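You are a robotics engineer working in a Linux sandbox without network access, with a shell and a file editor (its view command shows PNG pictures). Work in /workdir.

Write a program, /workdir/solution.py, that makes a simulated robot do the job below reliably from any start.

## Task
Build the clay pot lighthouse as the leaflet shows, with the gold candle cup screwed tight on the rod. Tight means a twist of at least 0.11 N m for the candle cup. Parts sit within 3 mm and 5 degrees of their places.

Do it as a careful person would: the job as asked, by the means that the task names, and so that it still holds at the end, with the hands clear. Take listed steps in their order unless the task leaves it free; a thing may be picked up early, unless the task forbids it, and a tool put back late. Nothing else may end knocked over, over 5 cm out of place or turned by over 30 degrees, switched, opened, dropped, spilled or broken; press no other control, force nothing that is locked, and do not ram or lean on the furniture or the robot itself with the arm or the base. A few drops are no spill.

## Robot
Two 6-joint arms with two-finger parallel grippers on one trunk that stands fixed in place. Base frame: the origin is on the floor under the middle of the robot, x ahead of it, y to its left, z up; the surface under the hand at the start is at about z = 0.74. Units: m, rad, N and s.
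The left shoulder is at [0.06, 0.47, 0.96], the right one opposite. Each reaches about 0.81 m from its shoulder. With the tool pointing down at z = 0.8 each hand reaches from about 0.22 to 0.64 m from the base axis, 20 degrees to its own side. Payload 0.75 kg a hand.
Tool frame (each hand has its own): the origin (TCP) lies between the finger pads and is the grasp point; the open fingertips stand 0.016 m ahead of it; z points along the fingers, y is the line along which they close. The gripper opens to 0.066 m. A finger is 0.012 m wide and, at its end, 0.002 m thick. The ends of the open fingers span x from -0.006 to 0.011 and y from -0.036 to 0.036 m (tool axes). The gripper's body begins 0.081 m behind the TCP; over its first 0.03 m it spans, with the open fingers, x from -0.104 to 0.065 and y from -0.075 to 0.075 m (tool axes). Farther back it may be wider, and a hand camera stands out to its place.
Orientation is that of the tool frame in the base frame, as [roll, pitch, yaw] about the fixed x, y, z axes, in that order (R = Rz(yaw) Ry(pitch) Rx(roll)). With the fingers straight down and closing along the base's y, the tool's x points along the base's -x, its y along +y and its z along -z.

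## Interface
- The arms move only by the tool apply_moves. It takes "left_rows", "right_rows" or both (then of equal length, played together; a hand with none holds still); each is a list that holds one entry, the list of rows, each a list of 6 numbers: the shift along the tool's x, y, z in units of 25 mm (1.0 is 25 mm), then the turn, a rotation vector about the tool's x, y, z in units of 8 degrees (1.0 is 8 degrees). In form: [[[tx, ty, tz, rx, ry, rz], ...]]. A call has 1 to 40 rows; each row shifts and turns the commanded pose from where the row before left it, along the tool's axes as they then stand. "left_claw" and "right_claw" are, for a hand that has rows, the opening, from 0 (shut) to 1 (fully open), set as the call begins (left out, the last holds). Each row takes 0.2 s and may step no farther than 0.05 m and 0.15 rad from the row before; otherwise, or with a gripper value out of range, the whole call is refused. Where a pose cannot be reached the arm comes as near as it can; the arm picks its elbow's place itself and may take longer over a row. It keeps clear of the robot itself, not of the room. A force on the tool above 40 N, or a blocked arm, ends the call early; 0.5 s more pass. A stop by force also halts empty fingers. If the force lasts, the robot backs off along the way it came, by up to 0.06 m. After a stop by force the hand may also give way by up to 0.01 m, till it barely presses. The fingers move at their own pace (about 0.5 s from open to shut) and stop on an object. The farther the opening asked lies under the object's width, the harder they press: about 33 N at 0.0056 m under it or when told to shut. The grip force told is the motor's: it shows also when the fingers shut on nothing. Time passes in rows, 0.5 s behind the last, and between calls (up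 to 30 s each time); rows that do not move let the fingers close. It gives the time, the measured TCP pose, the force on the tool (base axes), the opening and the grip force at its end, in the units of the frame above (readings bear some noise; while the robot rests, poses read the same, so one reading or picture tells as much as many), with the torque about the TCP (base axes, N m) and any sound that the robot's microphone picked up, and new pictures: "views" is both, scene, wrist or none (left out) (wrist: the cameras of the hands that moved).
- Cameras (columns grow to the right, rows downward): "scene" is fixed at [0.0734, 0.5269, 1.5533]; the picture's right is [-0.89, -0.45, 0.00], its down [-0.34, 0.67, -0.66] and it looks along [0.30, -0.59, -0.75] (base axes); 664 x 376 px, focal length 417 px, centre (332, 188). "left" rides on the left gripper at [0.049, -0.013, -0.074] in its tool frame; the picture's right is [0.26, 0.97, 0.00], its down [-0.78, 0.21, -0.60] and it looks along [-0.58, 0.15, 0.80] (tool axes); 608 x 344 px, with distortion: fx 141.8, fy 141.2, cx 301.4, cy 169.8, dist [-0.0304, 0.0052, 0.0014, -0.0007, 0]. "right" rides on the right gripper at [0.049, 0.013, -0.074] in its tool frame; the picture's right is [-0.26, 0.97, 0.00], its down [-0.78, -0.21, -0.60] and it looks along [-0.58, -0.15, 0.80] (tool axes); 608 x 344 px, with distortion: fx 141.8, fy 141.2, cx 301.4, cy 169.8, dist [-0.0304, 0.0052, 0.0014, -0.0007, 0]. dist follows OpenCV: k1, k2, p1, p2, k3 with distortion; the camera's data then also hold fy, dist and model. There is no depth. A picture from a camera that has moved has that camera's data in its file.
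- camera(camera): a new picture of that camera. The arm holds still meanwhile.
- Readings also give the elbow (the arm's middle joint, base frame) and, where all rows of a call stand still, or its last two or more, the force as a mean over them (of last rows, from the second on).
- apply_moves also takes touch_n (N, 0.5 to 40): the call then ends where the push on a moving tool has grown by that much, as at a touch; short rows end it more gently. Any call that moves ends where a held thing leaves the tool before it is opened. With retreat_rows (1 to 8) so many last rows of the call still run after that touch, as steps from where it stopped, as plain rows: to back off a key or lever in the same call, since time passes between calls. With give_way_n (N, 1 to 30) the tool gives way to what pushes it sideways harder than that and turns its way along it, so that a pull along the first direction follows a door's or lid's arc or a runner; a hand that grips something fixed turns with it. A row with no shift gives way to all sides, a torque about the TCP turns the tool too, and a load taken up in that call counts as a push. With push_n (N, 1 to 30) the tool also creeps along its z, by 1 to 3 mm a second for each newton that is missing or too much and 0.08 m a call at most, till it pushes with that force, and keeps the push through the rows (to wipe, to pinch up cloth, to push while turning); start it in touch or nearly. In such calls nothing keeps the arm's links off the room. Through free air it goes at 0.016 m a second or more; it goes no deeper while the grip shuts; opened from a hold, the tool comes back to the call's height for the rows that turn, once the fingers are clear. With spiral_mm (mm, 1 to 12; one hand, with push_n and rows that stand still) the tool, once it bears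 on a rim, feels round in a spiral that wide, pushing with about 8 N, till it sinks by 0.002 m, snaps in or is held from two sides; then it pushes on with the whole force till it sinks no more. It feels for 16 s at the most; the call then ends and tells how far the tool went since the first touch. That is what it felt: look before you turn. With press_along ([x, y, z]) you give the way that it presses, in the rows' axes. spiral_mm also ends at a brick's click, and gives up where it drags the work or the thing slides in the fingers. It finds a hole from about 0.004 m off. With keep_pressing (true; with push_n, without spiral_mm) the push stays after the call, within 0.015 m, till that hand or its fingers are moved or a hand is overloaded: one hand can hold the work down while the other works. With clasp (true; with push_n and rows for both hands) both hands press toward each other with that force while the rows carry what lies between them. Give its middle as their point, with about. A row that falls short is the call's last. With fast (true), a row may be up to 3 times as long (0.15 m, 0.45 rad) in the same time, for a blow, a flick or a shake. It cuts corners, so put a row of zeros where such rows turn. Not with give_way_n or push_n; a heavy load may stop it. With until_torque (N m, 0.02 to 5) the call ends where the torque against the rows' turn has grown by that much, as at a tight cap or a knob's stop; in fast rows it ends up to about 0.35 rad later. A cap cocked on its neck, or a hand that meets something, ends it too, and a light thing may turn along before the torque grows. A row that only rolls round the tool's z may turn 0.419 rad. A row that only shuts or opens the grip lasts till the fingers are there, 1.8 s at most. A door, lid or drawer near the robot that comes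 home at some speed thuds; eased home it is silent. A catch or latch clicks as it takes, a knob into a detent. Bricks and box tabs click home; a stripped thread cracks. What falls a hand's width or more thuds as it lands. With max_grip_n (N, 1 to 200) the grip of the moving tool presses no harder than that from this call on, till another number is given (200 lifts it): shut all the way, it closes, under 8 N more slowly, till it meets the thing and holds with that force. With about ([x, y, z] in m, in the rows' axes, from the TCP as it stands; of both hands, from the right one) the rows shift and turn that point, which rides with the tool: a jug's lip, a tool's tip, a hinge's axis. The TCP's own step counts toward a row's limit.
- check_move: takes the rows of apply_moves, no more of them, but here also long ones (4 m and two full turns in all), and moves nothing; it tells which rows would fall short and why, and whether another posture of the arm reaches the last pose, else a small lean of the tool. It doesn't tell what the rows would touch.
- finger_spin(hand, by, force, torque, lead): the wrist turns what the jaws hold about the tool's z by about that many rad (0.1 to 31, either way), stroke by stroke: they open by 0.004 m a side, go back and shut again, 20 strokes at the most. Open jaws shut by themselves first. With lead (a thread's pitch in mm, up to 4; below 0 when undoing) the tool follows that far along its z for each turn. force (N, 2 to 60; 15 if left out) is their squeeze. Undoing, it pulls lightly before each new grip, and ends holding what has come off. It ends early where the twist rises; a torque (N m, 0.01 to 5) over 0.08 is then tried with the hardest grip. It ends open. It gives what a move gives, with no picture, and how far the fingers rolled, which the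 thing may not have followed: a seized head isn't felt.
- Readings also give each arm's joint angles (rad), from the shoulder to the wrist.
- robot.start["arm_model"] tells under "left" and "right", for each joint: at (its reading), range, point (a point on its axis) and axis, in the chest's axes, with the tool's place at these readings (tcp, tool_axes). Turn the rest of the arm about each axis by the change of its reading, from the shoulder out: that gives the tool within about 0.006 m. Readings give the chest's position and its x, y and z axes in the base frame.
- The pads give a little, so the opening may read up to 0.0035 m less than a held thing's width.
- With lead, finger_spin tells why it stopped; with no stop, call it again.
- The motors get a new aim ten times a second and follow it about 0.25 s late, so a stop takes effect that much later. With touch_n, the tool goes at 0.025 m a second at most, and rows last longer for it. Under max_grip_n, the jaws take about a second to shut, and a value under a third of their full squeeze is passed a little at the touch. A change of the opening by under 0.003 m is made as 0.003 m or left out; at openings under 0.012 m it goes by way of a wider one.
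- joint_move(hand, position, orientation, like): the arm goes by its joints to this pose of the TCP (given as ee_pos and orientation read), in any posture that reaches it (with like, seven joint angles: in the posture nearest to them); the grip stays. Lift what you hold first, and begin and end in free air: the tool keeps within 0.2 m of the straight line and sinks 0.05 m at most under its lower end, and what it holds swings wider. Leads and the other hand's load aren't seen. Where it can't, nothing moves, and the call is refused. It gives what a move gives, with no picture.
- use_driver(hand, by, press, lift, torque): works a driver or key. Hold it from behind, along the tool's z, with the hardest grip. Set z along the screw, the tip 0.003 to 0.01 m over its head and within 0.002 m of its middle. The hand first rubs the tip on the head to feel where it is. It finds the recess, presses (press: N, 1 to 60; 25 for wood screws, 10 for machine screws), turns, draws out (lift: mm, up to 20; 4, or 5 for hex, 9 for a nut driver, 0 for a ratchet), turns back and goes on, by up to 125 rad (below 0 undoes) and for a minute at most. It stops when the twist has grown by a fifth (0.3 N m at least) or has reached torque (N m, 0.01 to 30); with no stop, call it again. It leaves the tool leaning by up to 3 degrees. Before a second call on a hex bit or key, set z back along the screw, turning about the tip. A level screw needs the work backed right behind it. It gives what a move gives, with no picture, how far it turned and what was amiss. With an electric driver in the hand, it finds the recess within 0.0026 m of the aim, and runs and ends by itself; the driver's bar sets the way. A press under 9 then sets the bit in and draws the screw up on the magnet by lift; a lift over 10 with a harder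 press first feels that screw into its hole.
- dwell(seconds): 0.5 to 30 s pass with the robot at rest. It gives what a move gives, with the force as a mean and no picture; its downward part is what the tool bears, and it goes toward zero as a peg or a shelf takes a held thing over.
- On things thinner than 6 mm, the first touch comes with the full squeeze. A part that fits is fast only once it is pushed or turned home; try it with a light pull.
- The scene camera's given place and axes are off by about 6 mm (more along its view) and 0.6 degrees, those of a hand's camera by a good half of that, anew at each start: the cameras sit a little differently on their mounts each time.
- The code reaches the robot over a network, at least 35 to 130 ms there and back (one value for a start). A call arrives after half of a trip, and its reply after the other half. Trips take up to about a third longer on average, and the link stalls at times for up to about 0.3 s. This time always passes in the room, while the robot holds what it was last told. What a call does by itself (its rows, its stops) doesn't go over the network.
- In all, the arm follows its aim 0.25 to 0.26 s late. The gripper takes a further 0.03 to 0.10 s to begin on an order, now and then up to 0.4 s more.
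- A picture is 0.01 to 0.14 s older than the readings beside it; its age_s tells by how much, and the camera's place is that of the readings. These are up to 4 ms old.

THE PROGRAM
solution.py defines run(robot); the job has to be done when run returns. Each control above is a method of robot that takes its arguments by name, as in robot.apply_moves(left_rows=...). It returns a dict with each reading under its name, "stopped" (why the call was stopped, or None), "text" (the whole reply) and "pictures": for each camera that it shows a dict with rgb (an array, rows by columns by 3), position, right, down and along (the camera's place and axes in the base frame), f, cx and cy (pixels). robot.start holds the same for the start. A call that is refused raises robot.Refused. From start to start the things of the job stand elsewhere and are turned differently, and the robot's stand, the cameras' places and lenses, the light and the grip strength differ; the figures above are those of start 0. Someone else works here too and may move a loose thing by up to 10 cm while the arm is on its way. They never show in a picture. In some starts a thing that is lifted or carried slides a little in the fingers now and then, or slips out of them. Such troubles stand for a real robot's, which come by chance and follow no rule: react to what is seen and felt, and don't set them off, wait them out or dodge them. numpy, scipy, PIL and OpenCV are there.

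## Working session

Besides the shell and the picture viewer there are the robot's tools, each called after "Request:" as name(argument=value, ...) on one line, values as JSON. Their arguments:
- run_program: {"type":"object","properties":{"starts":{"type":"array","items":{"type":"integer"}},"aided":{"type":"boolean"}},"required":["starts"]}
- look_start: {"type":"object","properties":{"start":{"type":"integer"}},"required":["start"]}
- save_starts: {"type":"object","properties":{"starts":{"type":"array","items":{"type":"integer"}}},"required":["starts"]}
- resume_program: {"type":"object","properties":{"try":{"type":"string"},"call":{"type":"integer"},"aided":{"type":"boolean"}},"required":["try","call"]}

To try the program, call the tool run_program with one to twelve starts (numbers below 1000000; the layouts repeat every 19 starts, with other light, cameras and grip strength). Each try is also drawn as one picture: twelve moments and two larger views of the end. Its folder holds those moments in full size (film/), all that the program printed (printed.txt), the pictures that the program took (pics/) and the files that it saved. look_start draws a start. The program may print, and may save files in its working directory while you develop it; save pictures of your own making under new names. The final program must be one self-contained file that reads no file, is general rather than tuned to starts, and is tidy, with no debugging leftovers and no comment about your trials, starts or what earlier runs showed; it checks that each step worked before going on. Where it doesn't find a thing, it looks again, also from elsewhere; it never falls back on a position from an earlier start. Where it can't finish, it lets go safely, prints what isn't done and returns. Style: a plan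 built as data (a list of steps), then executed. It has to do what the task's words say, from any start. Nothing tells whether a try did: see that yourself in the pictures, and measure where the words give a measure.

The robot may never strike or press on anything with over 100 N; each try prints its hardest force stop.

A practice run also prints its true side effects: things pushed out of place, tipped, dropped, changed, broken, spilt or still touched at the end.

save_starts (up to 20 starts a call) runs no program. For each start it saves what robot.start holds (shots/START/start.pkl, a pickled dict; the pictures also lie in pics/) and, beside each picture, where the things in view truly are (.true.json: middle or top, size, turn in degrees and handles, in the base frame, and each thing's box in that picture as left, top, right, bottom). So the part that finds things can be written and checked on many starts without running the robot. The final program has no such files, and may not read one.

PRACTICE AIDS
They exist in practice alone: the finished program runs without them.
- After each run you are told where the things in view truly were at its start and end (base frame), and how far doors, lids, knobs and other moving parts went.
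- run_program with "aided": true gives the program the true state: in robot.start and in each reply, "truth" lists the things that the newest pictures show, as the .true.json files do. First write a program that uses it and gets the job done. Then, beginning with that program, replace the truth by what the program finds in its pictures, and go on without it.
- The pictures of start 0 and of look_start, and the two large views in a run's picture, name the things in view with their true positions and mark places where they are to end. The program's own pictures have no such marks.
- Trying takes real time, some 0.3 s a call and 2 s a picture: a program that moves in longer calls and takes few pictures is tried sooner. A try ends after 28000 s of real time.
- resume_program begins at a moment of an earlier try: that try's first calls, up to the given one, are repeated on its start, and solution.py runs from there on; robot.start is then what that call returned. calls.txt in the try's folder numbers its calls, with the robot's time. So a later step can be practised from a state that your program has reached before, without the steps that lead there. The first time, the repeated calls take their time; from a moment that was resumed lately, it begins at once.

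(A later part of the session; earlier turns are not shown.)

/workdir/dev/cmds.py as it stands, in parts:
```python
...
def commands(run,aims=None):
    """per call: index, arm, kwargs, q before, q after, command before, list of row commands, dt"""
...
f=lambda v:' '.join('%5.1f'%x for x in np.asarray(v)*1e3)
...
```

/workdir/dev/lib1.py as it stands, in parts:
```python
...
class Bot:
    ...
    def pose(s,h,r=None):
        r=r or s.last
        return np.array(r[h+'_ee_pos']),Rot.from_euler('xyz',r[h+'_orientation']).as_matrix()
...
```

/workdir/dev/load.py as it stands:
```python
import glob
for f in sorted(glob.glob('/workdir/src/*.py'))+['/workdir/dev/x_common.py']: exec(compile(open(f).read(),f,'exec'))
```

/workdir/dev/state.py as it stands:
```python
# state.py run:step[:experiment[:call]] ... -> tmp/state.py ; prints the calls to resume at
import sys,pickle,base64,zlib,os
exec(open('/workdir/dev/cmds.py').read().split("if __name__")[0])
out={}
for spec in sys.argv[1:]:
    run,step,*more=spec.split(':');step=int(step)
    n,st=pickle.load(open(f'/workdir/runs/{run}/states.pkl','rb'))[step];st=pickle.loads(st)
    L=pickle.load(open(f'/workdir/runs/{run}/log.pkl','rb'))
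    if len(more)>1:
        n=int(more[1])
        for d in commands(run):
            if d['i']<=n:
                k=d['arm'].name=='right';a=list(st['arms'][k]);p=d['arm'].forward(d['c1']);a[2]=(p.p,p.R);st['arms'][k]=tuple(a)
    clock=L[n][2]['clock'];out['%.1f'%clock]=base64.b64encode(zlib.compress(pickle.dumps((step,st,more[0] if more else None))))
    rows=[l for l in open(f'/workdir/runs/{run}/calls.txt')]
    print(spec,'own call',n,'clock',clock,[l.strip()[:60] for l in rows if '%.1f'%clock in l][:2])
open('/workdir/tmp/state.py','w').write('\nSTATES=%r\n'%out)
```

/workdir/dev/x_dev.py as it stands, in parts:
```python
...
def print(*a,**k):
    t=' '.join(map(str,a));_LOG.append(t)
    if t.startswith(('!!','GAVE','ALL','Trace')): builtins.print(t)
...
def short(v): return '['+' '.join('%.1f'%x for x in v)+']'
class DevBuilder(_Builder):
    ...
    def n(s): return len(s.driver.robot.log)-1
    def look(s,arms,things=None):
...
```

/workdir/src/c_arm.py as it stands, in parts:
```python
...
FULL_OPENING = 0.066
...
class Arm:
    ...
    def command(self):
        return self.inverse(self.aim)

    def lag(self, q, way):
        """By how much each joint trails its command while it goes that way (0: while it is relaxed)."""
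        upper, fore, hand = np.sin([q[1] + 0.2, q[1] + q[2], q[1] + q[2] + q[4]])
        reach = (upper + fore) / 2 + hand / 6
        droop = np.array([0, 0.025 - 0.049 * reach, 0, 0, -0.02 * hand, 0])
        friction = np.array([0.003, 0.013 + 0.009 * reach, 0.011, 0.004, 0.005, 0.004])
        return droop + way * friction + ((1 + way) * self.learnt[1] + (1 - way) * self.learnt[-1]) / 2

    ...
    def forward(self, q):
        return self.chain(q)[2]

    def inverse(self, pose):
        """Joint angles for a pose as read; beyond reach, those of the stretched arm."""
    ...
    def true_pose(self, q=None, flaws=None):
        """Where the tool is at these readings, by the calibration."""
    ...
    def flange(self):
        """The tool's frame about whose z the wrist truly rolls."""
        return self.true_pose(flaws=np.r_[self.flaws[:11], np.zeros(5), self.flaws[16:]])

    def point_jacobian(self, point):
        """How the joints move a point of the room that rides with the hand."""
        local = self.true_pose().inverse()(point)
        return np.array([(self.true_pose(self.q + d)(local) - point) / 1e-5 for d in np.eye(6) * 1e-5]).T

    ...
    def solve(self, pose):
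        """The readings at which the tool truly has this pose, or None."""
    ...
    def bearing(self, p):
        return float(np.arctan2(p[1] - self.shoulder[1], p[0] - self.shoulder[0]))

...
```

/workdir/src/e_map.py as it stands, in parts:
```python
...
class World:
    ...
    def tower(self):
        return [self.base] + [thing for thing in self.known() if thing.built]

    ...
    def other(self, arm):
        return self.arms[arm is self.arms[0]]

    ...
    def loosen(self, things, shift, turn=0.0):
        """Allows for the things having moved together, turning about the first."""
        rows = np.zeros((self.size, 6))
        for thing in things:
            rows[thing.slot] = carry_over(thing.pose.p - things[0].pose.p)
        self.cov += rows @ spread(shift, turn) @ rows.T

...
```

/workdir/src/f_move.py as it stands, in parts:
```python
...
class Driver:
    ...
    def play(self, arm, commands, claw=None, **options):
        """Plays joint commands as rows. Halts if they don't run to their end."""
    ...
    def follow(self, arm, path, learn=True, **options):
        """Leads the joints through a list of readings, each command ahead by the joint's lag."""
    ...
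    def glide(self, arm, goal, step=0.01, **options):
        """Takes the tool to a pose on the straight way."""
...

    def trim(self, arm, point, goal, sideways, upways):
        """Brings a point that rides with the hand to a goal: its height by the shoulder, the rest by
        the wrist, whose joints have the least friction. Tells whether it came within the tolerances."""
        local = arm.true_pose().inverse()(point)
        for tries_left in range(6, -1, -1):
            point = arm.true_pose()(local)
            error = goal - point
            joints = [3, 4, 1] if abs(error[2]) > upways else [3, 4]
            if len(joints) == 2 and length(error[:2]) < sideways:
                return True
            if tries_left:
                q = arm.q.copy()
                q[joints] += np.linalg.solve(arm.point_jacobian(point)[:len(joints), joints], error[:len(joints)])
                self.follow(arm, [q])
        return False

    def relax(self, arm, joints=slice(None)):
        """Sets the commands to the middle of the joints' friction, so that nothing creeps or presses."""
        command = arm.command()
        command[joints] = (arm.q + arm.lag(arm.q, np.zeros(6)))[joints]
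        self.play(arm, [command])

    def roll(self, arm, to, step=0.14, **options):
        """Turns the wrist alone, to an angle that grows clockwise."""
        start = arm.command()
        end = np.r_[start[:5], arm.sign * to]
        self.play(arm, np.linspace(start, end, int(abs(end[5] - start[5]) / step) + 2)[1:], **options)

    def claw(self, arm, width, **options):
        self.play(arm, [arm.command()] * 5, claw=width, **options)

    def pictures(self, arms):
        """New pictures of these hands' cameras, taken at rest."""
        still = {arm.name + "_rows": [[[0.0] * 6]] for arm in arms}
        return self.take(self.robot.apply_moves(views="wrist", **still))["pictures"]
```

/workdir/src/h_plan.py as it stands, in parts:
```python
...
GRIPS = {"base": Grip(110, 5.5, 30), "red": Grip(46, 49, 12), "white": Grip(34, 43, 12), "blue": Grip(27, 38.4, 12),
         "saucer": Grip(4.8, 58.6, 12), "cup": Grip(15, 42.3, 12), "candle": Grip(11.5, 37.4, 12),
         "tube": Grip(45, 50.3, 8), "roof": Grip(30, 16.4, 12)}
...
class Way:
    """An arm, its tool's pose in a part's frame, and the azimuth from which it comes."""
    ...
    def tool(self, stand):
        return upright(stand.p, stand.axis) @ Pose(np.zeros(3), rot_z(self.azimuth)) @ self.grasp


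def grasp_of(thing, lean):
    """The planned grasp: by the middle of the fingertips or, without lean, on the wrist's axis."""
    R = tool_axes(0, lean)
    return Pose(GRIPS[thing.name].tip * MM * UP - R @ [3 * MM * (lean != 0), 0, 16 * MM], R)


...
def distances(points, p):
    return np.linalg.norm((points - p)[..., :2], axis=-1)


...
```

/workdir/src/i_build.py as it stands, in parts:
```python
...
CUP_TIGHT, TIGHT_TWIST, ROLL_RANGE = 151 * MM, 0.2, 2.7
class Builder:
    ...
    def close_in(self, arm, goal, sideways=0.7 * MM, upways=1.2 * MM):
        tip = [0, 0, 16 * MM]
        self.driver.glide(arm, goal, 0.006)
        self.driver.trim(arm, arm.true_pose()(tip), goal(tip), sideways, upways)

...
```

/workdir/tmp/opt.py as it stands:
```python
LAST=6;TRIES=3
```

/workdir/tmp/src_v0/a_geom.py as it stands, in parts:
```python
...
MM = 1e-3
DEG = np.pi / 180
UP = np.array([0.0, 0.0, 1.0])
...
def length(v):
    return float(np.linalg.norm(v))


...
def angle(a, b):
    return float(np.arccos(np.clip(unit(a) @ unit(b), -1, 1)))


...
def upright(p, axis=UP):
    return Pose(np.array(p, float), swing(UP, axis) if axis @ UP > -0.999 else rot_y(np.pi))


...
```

```bash
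cd /workdir && export OMP_NUM_THREADS=1; python3 - <<'E'
s=open('src/f_move.py').read()
old=s[s.index("    def trim(self"):s.index("    def relax(self")]
new='''    def trim(self, arm, point, goal, sideways, upways):
        """Brings a point that rides with the hand to a goal: its height by the shoulder, the rest by
        the wrist. As the joints stick and slip, each try is content with a little less."""
        local = arm.true_pose().inverse()(point)
        for tries in range(8):
            point = arm.true_pose()(local)
            error = goal - point
            joints = [3, 4, 1] if abs(error[2]) > upways else [3, 4]
            if len(joints) == 2 and length(error[:2]) < sideways + tries * 0.06 * MM:
                return
            q = arm.q.copy()
            q[joints] += np.linalg.solve(arm.point_jacobian(point)[:len(joints), joints], error[:len(joints)])
            self.follow(arm, [q], learn=False)

'''
s=s.replace(old,new)
open('src/f_move.py','w').write(s)
E
cat > dev/x_exp.py <<'E'

def exp_screw(b):
    W,D,cup=b.world,b.driver,b.things['cup'];T=D.robot.T
    arm=min(b.arms,key=lambda arm:distances(cup.pose.p,arm.shoulder))
    def tr(tag):
        r=D.robot.log[-1][2];lead=(arm.command()-arm.q)
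        print(tag,'@',b.n(),'roll %.2f'%arm.q[5],'lead',short((lead-arm.lag(arm.q,np.zeros(6)))*1e3),'M %.2f'%arm.twist,'F',r[arm.name+'_contact_force'],'w',arm.width,'tip',short((arm.flange()([0,0,.016])-W.base.pose.p)*1e3),
              '| cup',T['cup']['yaw'],T['cup']['foot_top_z'][0],T['cup']['tilt'],'est %.1f'%((cup.pose.p-W.base.pose.p)[2]*1e3),'base',T['base']['yaw'],T['base']['centre'],T['base']['tilt'])
    way=Way(0,arm,grasp_of(cup,0),arm.bearing(cup.pose.p))
    D.claw(arm,FULL_OPENING);D.roll(arm,0)
    D.glide(arm,way.tool(upright(cup.pose.p+0.02*UP)))
    b.look(b.arms,W.tower())
    b.close_in(arm,way.tool(upright(cup.pose.p)))
    for stroke in range(12):
        D.relax(arm);D.roll(arm,-ROLL_RANGE);tr('back')
        for _ in range(4):
            b.look(b.arms,W.tower())
            goal,tip=cup.point(GRIPS['cup'].tip*MM+1*MM),arm.flange()([0,0,16*MM])
            if length((goal-tip)[:2])<1*MM and abs((goal-tip)[2])<2.5*MM: break
            D.trim(arm,tip,goal,0.6*MM,2*MM)
        tr('centred, tilt %.1f'%(angle(arm.flange().axis,-UP)/DEG))
        D.relax(arm);D.claw(arm,0,max_grip_n=10)
        c=arm.command();c[1]+=0.015;D.play(arm,[c]);tr('grip')
        near=(cup.pose.p-W.base.pose.p)[2]<0.1535;high=0
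        while arm.sign*arm.command()[5]<ROLL_RANGE-.01:
            D.roll(arm,min(arm.sign*arm.command()[5]+(0.05 if high else 0.2 if near else 0.9),ROLL_RANGE))
            if high or arm.twist>0.12: high+=1;D.pictures([W.other(arm)])
            tr('   roll')
            if high>16: break
        D.relax(arm);tr('relaxed');D.claw(arm,FULL_OPENING)
        if high: b.look(b.arms,W.tower());tr('end');return
        W.loosen([cup],np.array([0.2,0.2,1])*MM,0.3*DEG);W.loosen(W.tower(),np.array([1.5,1.5,0])*MM)
E
python3 dev/state.py 016_start0:7:exp_screw; dev/mk.sh dev/x_common.py tmp/opt.py tmp/state.py dev/x_dev.py dev/x_exp.py
```

```text
016_start0:7:exp_screw own call 441 clock 609.0 ['441 609.0 s apply_moves']
2057 solution.py
```

Request:
resume_program(try="016_start0", call=441, aided=true)

```text
start 0: the program ran to its end; ended at 825 s after 112 calls; force stops 0; side effects: none; picture: runs/020_start0/film.png
truly, at the start (base frame, m): lighthouse base middle [0.48, -0.008, 0.83], turned -90.0 degrees; large red pot middle [0.46, 0.223, 0.777], turned -122.0 degrees; medium white pot middle [0.347, -0.324, 0.764], turned -108.0 degrees; small blue pot middle [0.595, 0.239, 0.769], turned -84.0 degrees; gallery saucer middle [0.563, -0.274, 0.754], turned 21.0 degrees; battery candle middle [0.361, -0.005, 0.765], turned 52.0 degrees; lantern tube middle [0.361, 0.087, 0.779], turned 3.0 degrees; lighthouse roof middle [0.443, -0.208, 0.77], turned 10.0 degrees; candle cup middle [0.441, 0.329, 0.751], turned -174.0 degrees; lighthouse project board middle [0.56, -0.008, 0.744], turned -90.0 degrees
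truly, at the end (base frame, m): lighthouse base middle [0.353, -0.107, 0.83], turned -60.0 degrees; large red pot middle [0.353, -0.108, 0.797], turned 157.0 degrees; medium white pot middle [0.353, -0.108, 0.841], turned -174.0 degrees; small blue pot middle [0.352, -0.108, 0.877], turned -93.0 degrees; gallery saucer middle [0.351, -0.107, 0.903], turned 59.0 degrees; battery candle middle [0.361, -0.005, 0.765], turned 52.0 degrees; lantern tube middle [0.361, 0.087, 0.779], turned 3.0 degrees; lighthouse roof middle [0.443, -0.208, 0.77], turned 10.0 degrees; candle cup middle [0.525, -0.184, 0.76], turned 36.0 degrees; lighthouse project board middle [0.56, -0.008, 0.744], turned -90.0 degrees; teal t-shirt middle [0.528, -0.539, 0.772], its own corners (two of the hem, then the upper outer ends) [[0.503, -0.566, 0.741], [0.513, -0.507, 0.741], [0.498, -0.448, 0.741], [0.572, -0.583, 0.741]], the middle of its top edge [0.543, -0.515, 0.801], 19% lying open
!! find the parts: nowhere in sight: red, blue @36
!! find the parts: nowhere in sight: red, blue @74
!! find the parts: nowhere in sight: red, blue @112
GAVE UP
```

```bash
cd /workdir && python3 - <<'E'
import pickle
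L=pickle.load(open('runs/020_start0/log.pkl','rb'));print(L[0][2]['text'][:700])
for r in ('017','018','019'): print(pickle.load(open(f'runs/{r}_start0/log.pkl','rb'))[0][2]['clock'])
E
diff <(cut -c1-60 runs/020_start0/calls.txt) <(cut -c1-60 runs/016_start0/calls.txt) | head -20; sed -n '1,3p;436,446p' runs/020_start0/calls.txt
```

```text
clock: 607.0
left_ee_pos: [0.2594, 0.0135, 0.9059]
left_orientation: [-3.084, 0.721, 2.402]
left_contact_force: [-0.2, 1.0, -0.2]
left_mean force: [-0.24, 0.11, 0.26]
left_moment: [0.0, -0.01, 0.04]
left_width: 0.0657
left_grasp_force: 0.0
left_joint angles: [1.274, 0.26, 0.0, 1.948, -0.859, 0.389, 1.23]
left_elbow: [0.0989, 0.341, 1.2351]
right_ee_pos: [0.4688, -0.1232, 0.949]
right_orientation: [3.119, 0.066, 1.159]
right_contact_force: [-0.3, -1.3, -4.1]
right_mean force: [-0.4, -0.46, -4.03]
right_moment: [0.12, -0.17, 0.06]
right_width: 0.0657
right_grasp_force: 0.0
right_joint angles: [0.721, 0.738, 0.0, 0.812, -0.049, 1.641, 2.7]
right_elbow: [0.2448, -0.3081, 1.1419]
left joints allo
134.4
134.4
134.4
354,355c354,355
< 354 484.2 s apply_moves
< 355 485.0 s apply_moves
---
> 354 484.3 s apply_moves
> 355 485.2 s apply_moves
358,553c358,441
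< 358 487.6 s apply_moves
< 359 488.4 s apply_moves
< 360 489.3 s apply_moves
< 361 492.5 s apply_moves
< 362 495.2 s apply_moves
< 363 496.0 s apply_moves
< 364 498.9 s apply_moves
< 365 499.6 s apply_moves
< 366 502.0 s apply_moves
< 367 502.8 s apply_moves
< 368 505.2 s apply_moves
< 369 506.7 s apply_moves
< 370 508.3 s apply_moves
1 3.2 s apply_moves
2 5.2 s apply_moves
3 5.9 s apply_moves
436 593.5 s apply_moves
437 601.8 s apply_moves
438 602.6 s apply_moves
439 604.5 s apply_moves
440 606.2 s apply_moves
441 607.0 s apply_moves
442 610.1 s apply_moves
443 615.9 s apply_moves
444 616.6 s apply_moves
445 618.4 s apply_moves
446 620.2 s apply_moves
```

View /workdir/runs/020_start0/film.png

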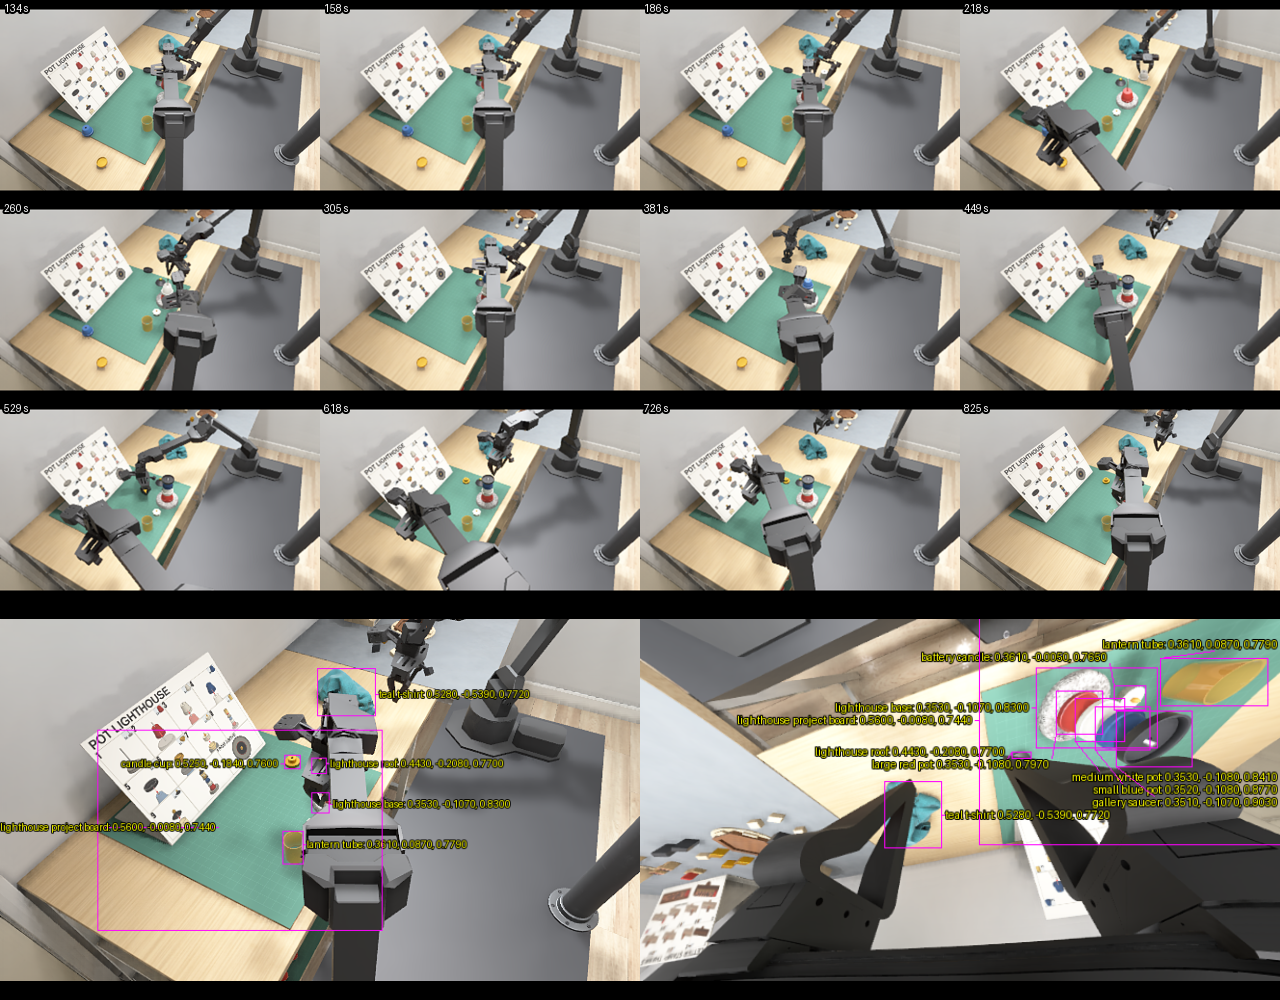

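```bash
cd /workdir && export OMP_NUM_THREADS=1; cat > tmp/t1.py <<'E'
exec(open('/workdir/dev/cmds.py').read().split("if __name__")[0])
for run in ('016_start0','016_start2','016_start7'):
    print(run)
    for d in commands(run):
        if d['i']<48 and 0.002<d['w']<0.009 and abs(d['c1']-d['c0']).max()>1e-3:
            a=d['arm'];q=d['q1'];P=a.forward(q);J=np.array([(a.forward(q+e).p-P.p)[2]/1e-6 for e in np.eye(6)*1e-6])
            print(d['i'],a.name[0],'z %.3f'%P.p[2],'dq',f((q-d['q0'])[[1,2,4]]),'lead-droop',f((d['c1']-q-a.lag(q,np.zeros(6)))[[1,2,4]]),'fric',f((a.lag(q,np.ones(6))-a.lag(q,np.zeros(6)))[[1,2,4]]),'arm',f(J[[1,2,4]]),'Fz',d['r'][a.name+'_contact_force'][2])
E
python3 tmp/t1.py; grep -v "stops so far" runs/016_start0/dev.txt | sed -n '/pick cup right/,$p' | grep -A1 "look 3[4-9]" | cut -c1-150 | grep -v "^--" | head -24
```

```text
016_start0
33 r z 0.942 dq  -2.1 -243.5 290.3 lead-droop -79.5  17.5  -5.8 fric  21.7  11.0   5.0 arm -622.7 -373.5 -73.6 Fz -10.7
35 r z 0.888 dq -16.1 189.4 -68.7 lead-droop  21.0   0.0   5.4 fric  21.4  11.0   5.0 arm -593.9 -347.7 -53.7 Fz -5.3
38 r z 0.951 dq -550.4 690.0 -158.3 lead-droop -46.7  -0.9  -6.4 fric  19.4  11.0   5.0 arm -454.5 -337.8 -50.9 Fz -5.5
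40 r z 0.875 dq 171.9 -11.1 -54.8 lead-droop   5.7 -16.1  -6.1 fric  19.6  11.0   5.0 arm -458.8 -295.7 -32.8 Fz 0.4
42 r z 0.872 dq  -8.2  25.1 -38.8 lead-droop -11.6   4.6 -15.0 fric  19.5  11.0   5.0 arm -458.8 -297.5 -37.0 Fz 6.1
43 r z 0.872 dq   6.1  -7.1 -13.0 lead-droop  22.3 -10.5  -7.3 fric  19.6  11.0   5.0 arm -463.3 -300.4 -39.7 Fz 10.9
44 r z 0.872 dq   1.2  -2.1   3.6 lead-droop  -1.3   0.7  -1.3 fric  19.6  11.0   5.0 arm -463.3 -300.1 -39.1 Fz 0.5
016_start2
31 r z 0.961 dq -60.7 -195.8 281.4 lead-droop -36.6 -13.4   5.7 fric  20.9  11.0   5.0 arm -556.2 -345.8 -47.0 Fz -9.5
33 r z 0.958 dq -126.5 223.7 -115.2 lead-droop -35.1   5.8  -5.3 fric  20.5  11.0   5.0 arm -526.2 -345.4 -50.5 Fz -4.0
35 r z 0.878 dq  81.5 143.5 -227.2 lead-droop  15.1  10.1 -10.4 fric  20.5  11.0   5.0 arm -526.2 -326.0 -50.9 Fz -1.9
37 r z 0.873 dq   9.5   2.7 -25.2 lead-droop  25.5   6.1 -11.5 fric  20.5  11.0   5.0 arm -529.3 -326.8 -53.4 Fz 4.9
38 r z 0.873 dq   0.9  -1.5   0.7 lead-droop  27.5   7.4 -17.5 fric  20.5  11.0   5.0 arm -529.6 -326.9 -53.4 Fz 6.3
39 r z 0.873 dq  -1.3   4.5 -14.1 lead-droop  31.7  11.9  -8.2 fric  20.5  11.0   5.0 arm -531.0 -328.6 -55.5 Fz 12.0
40 r z 0.873 dq  -0.5   3.8 -10.3 lead-droop  35.1  10.4  -2.9 fric  20.5  11.0   5.0 arm -531.8 -329.6 -56.9 Fz 13.1
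41 r z 0.873 dq  -0.8   1.9  -3.1 lead-droop  -0.4  -1.0   0.4 fric  20.5  11.0   5.0 arm -531.9 -329.8 -57.2 Fz -2.1
016_start7
26 l z 0.959 dq -69.1 -194.7 284.9 lead-droop -25.6 -25.3  15.5 fric  20.8  11.0   5.0 arm -550.3 -346.7 -48.7 Fz -11.3
28 l z 0.960 dq -106.5 186.6 -108.0 lead-droop -29.9   1.3  -1.7 fric  20.5  11.0   5.0 arm -526.6 -348.8 -54.1 Fz -5.4
30 l z 0.878 dq  84.0 148.5 -231.4 lead-droop  20.1   8.7  -9.5 fric  20.4  11.0   5.0 arm -525.6 -327.6 -53.9 Fz -1.9
32 l z 0.871 dq  -0.2  28.8 -52.7 lead-droop -18.5   9.6  -9.8 fric  20.4  11.0   5.0 arm -526.3 -328.2 -58.2 Fz -5.8
33 l z 0.871 dq  -0.8   2.6  -5.8 lead-droop   5.8  -5.3   6.0 fric  20.4  11.0   5.0 arm -526.7 -328.7 -58.9 Fz -4.8
   look 347 approach r:cup+0.92/1 r:can+0.96/3 r:tub+0.89/14 r:roo+0.97/2
   look 351 pick r:cup+0.90/7
   look 359 pick r:cup+0.90/9
   look 363 check_hold r:cup+0.85/3 r:can+0.93/3 r:tub+0.95/4 r:roo+0.94/5
      cup vs base est [132.6 42.4 16.4] true [133.0 40.0 15.0] tilt 1.6/1 inhand [4.4 -0.0 27.2] [0.1 0.0 -57.3] w 0.0428
   look 365 check_hold r:cup+0.88/0 r:roo+0.93/2 r:can+0.90/1 r:tub+1.00/4
      cup vs base est [129.1 2.9 1.4] true [129.0 1.0 0.0] tilt 0.1/1 inhand [4.5 -0.0 27.1] [-0.1 0.1 -57.3] w 0.0428
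   look 367 check_hold r:cup+0.84/1 r:roo+0.94/1
      cup vs base est [127.4 4.6 -55.8] true [127.0 2.0 -58.0] tilt 0.4/1 inhand [4.5 0.1 26.9] [-0.1 -0.1 -57.3] w 0.0428
   look 375 set_down r:cup+0.96/3 r:roo+0.96/0 r:can+0.85/1
  pick cup right lean 0 turn 0 score 1.57 @375
   look 377 approach r:cup+0.93/3 r:roo+0.89/9 r:can+0.89/1 r:tub+0.98/1
   look 384 pick r:cup+0.96/7 r:roo+0.97/19
   look 386 pick r:cup+0.89/8
   look 392 check_hold r:cup+0.86/2 r:roo+0.96/1 r:can+0.93/2 r:tub+0.99/1
      cup vs base est [135.9 6.4 5.6] true [136.0 4.0 4.0] tilt 1.7/1 inhand [2.1 -0.1 29.4] [0.9 0.4 -57.3] w 0.0428
   look 394 check_hold r:cup+0.85/0 r:roo+0.98/1 r:can+0.88/0 r:tub+0.98/1
      cup vs base est [130.4 3.9 -4.0] true [130.0 2.0 -6.0] tilt 0.5/1 inhand [2.3 -0.1 29.2] [0.7 0.4 -57.3] w 0.0428
   look 396 check_hold r:cup+0.85/1 r:roo+0.96/0
      cup vs base est [129.7 5.1 -56.9] true [130.0 3.0 -59.0] tilt 0.2/1 inhand [2.3 -0.0 29.0] [0.6 0.3 -57.3] w 0.0428
```

```bash
cd /workdir && export OMP_NUM_THREADS=1; cat > dev/moved.py <<'E'
# lists jumps of things between truth reports while no hand is near
import sys,pickle,numpy as np,glob
for p in sys.argv[1:]:
    L=pickle.load(open(f'/workdir/runs/{p}/log.pkl','rb'));last={}
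    for i,(k,kw,r) in enumerate(L):
        hands=[np.array(r[n+'_ee_pos']) for n in('left','right')] if 'left_ee_pos' in r else []
        for t in r.get('truth',[]) or []:
            c=np.array(t['centre']);n=t['name']
            if n in last:
                j,c0=last[n];d=np.linalg.norm(c-c0)
                near=min(np.linalg.norm(np.array(L[m][2][h+'_ee_pos'])-x) for m in range(j,i+1) for h in('left','right') for x in (c0,c))
                if d>.008 and near>.075: print(p,n,'calls',j,i,'t',L[j][2]['clock'],r['clock'],c0,c,'moved %.3f nearest hand %.2f'%(d,near),'hands',*[h.round(2) for h in hands])
            last[n]=(i,c)
E
python3 dev/moved.py $(ls runs | grep "^01[456]")
```

```text
Traceback (most recent call last):
  File "/workdir/dev/moved.py", line 11, in <module>
    near=min(np.linalg.norm(np.array(L[m][2][h+'_ee_pos'])-x) for m in range(j,i+1) for h in('left','right') for x in (c0,c))
  File "/workdir/dev/moved.py", line 11, in <genexpr>
    near=min(np.linalg.norm(np.array(L[m][2][h+'_ee_pos'])-x) for m in range(j,i+1) for h in('left','right') for x in (c0,c))
                                     ~~~~~~~^^^^^^^^^^^^^
KeyError: 'left_ee_pos'
```

```bash
cd /workdir && export OMP_NUM_THREADS=1; sed -i "s/for x in (c0,c))/if 'left_ee_pos' in L[m][2] for x in (c0,c))/" dev/moved.py; python3 dev/moved.py $(ls runs | grep "^01[456]"); grep -n "pick\|==" runs/016_start7/dev.txt | grep -v look | head -20
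```

```text
016_start7 lighthouse roof calls 180 181 t 287.4 293.1 [ 0.387 -0.087  0.77 ] [ 0.451 -0.073  0.77 ] moved 0.066 nearest hand 0.13 hands [0.33 0.37 1.02] [ 0.46 -0.23  0.84]
1:== 0 find the parts @0 t=0.0
3:== 1 set up the base @12 t=22.2
4:  pick base left lean 15 turn 0 score 2.00 @12
18:== 2 put on the red pot @36 t=63.4
19:  pick red left lean 25 turn -70 score 1.64 @36
46:== 3 put on the white pot @89 t=142.4
47:  pick white right lean 25 turn 90 score 1.62 @89
72:== 4 put on the blue pot @129 t=206.6
73:  pick blue left lean 15 turn -115 score 1.72 @129
100:== 5 put on the saucer @179 t=283.9
101:  pick saucer right lean 25 turn -90 score 1.67 @179
126:== 6 start the cup on the rod @219 t=345.1
127:  pick cup left lean 0 turn 0 score 1.41 @219
```

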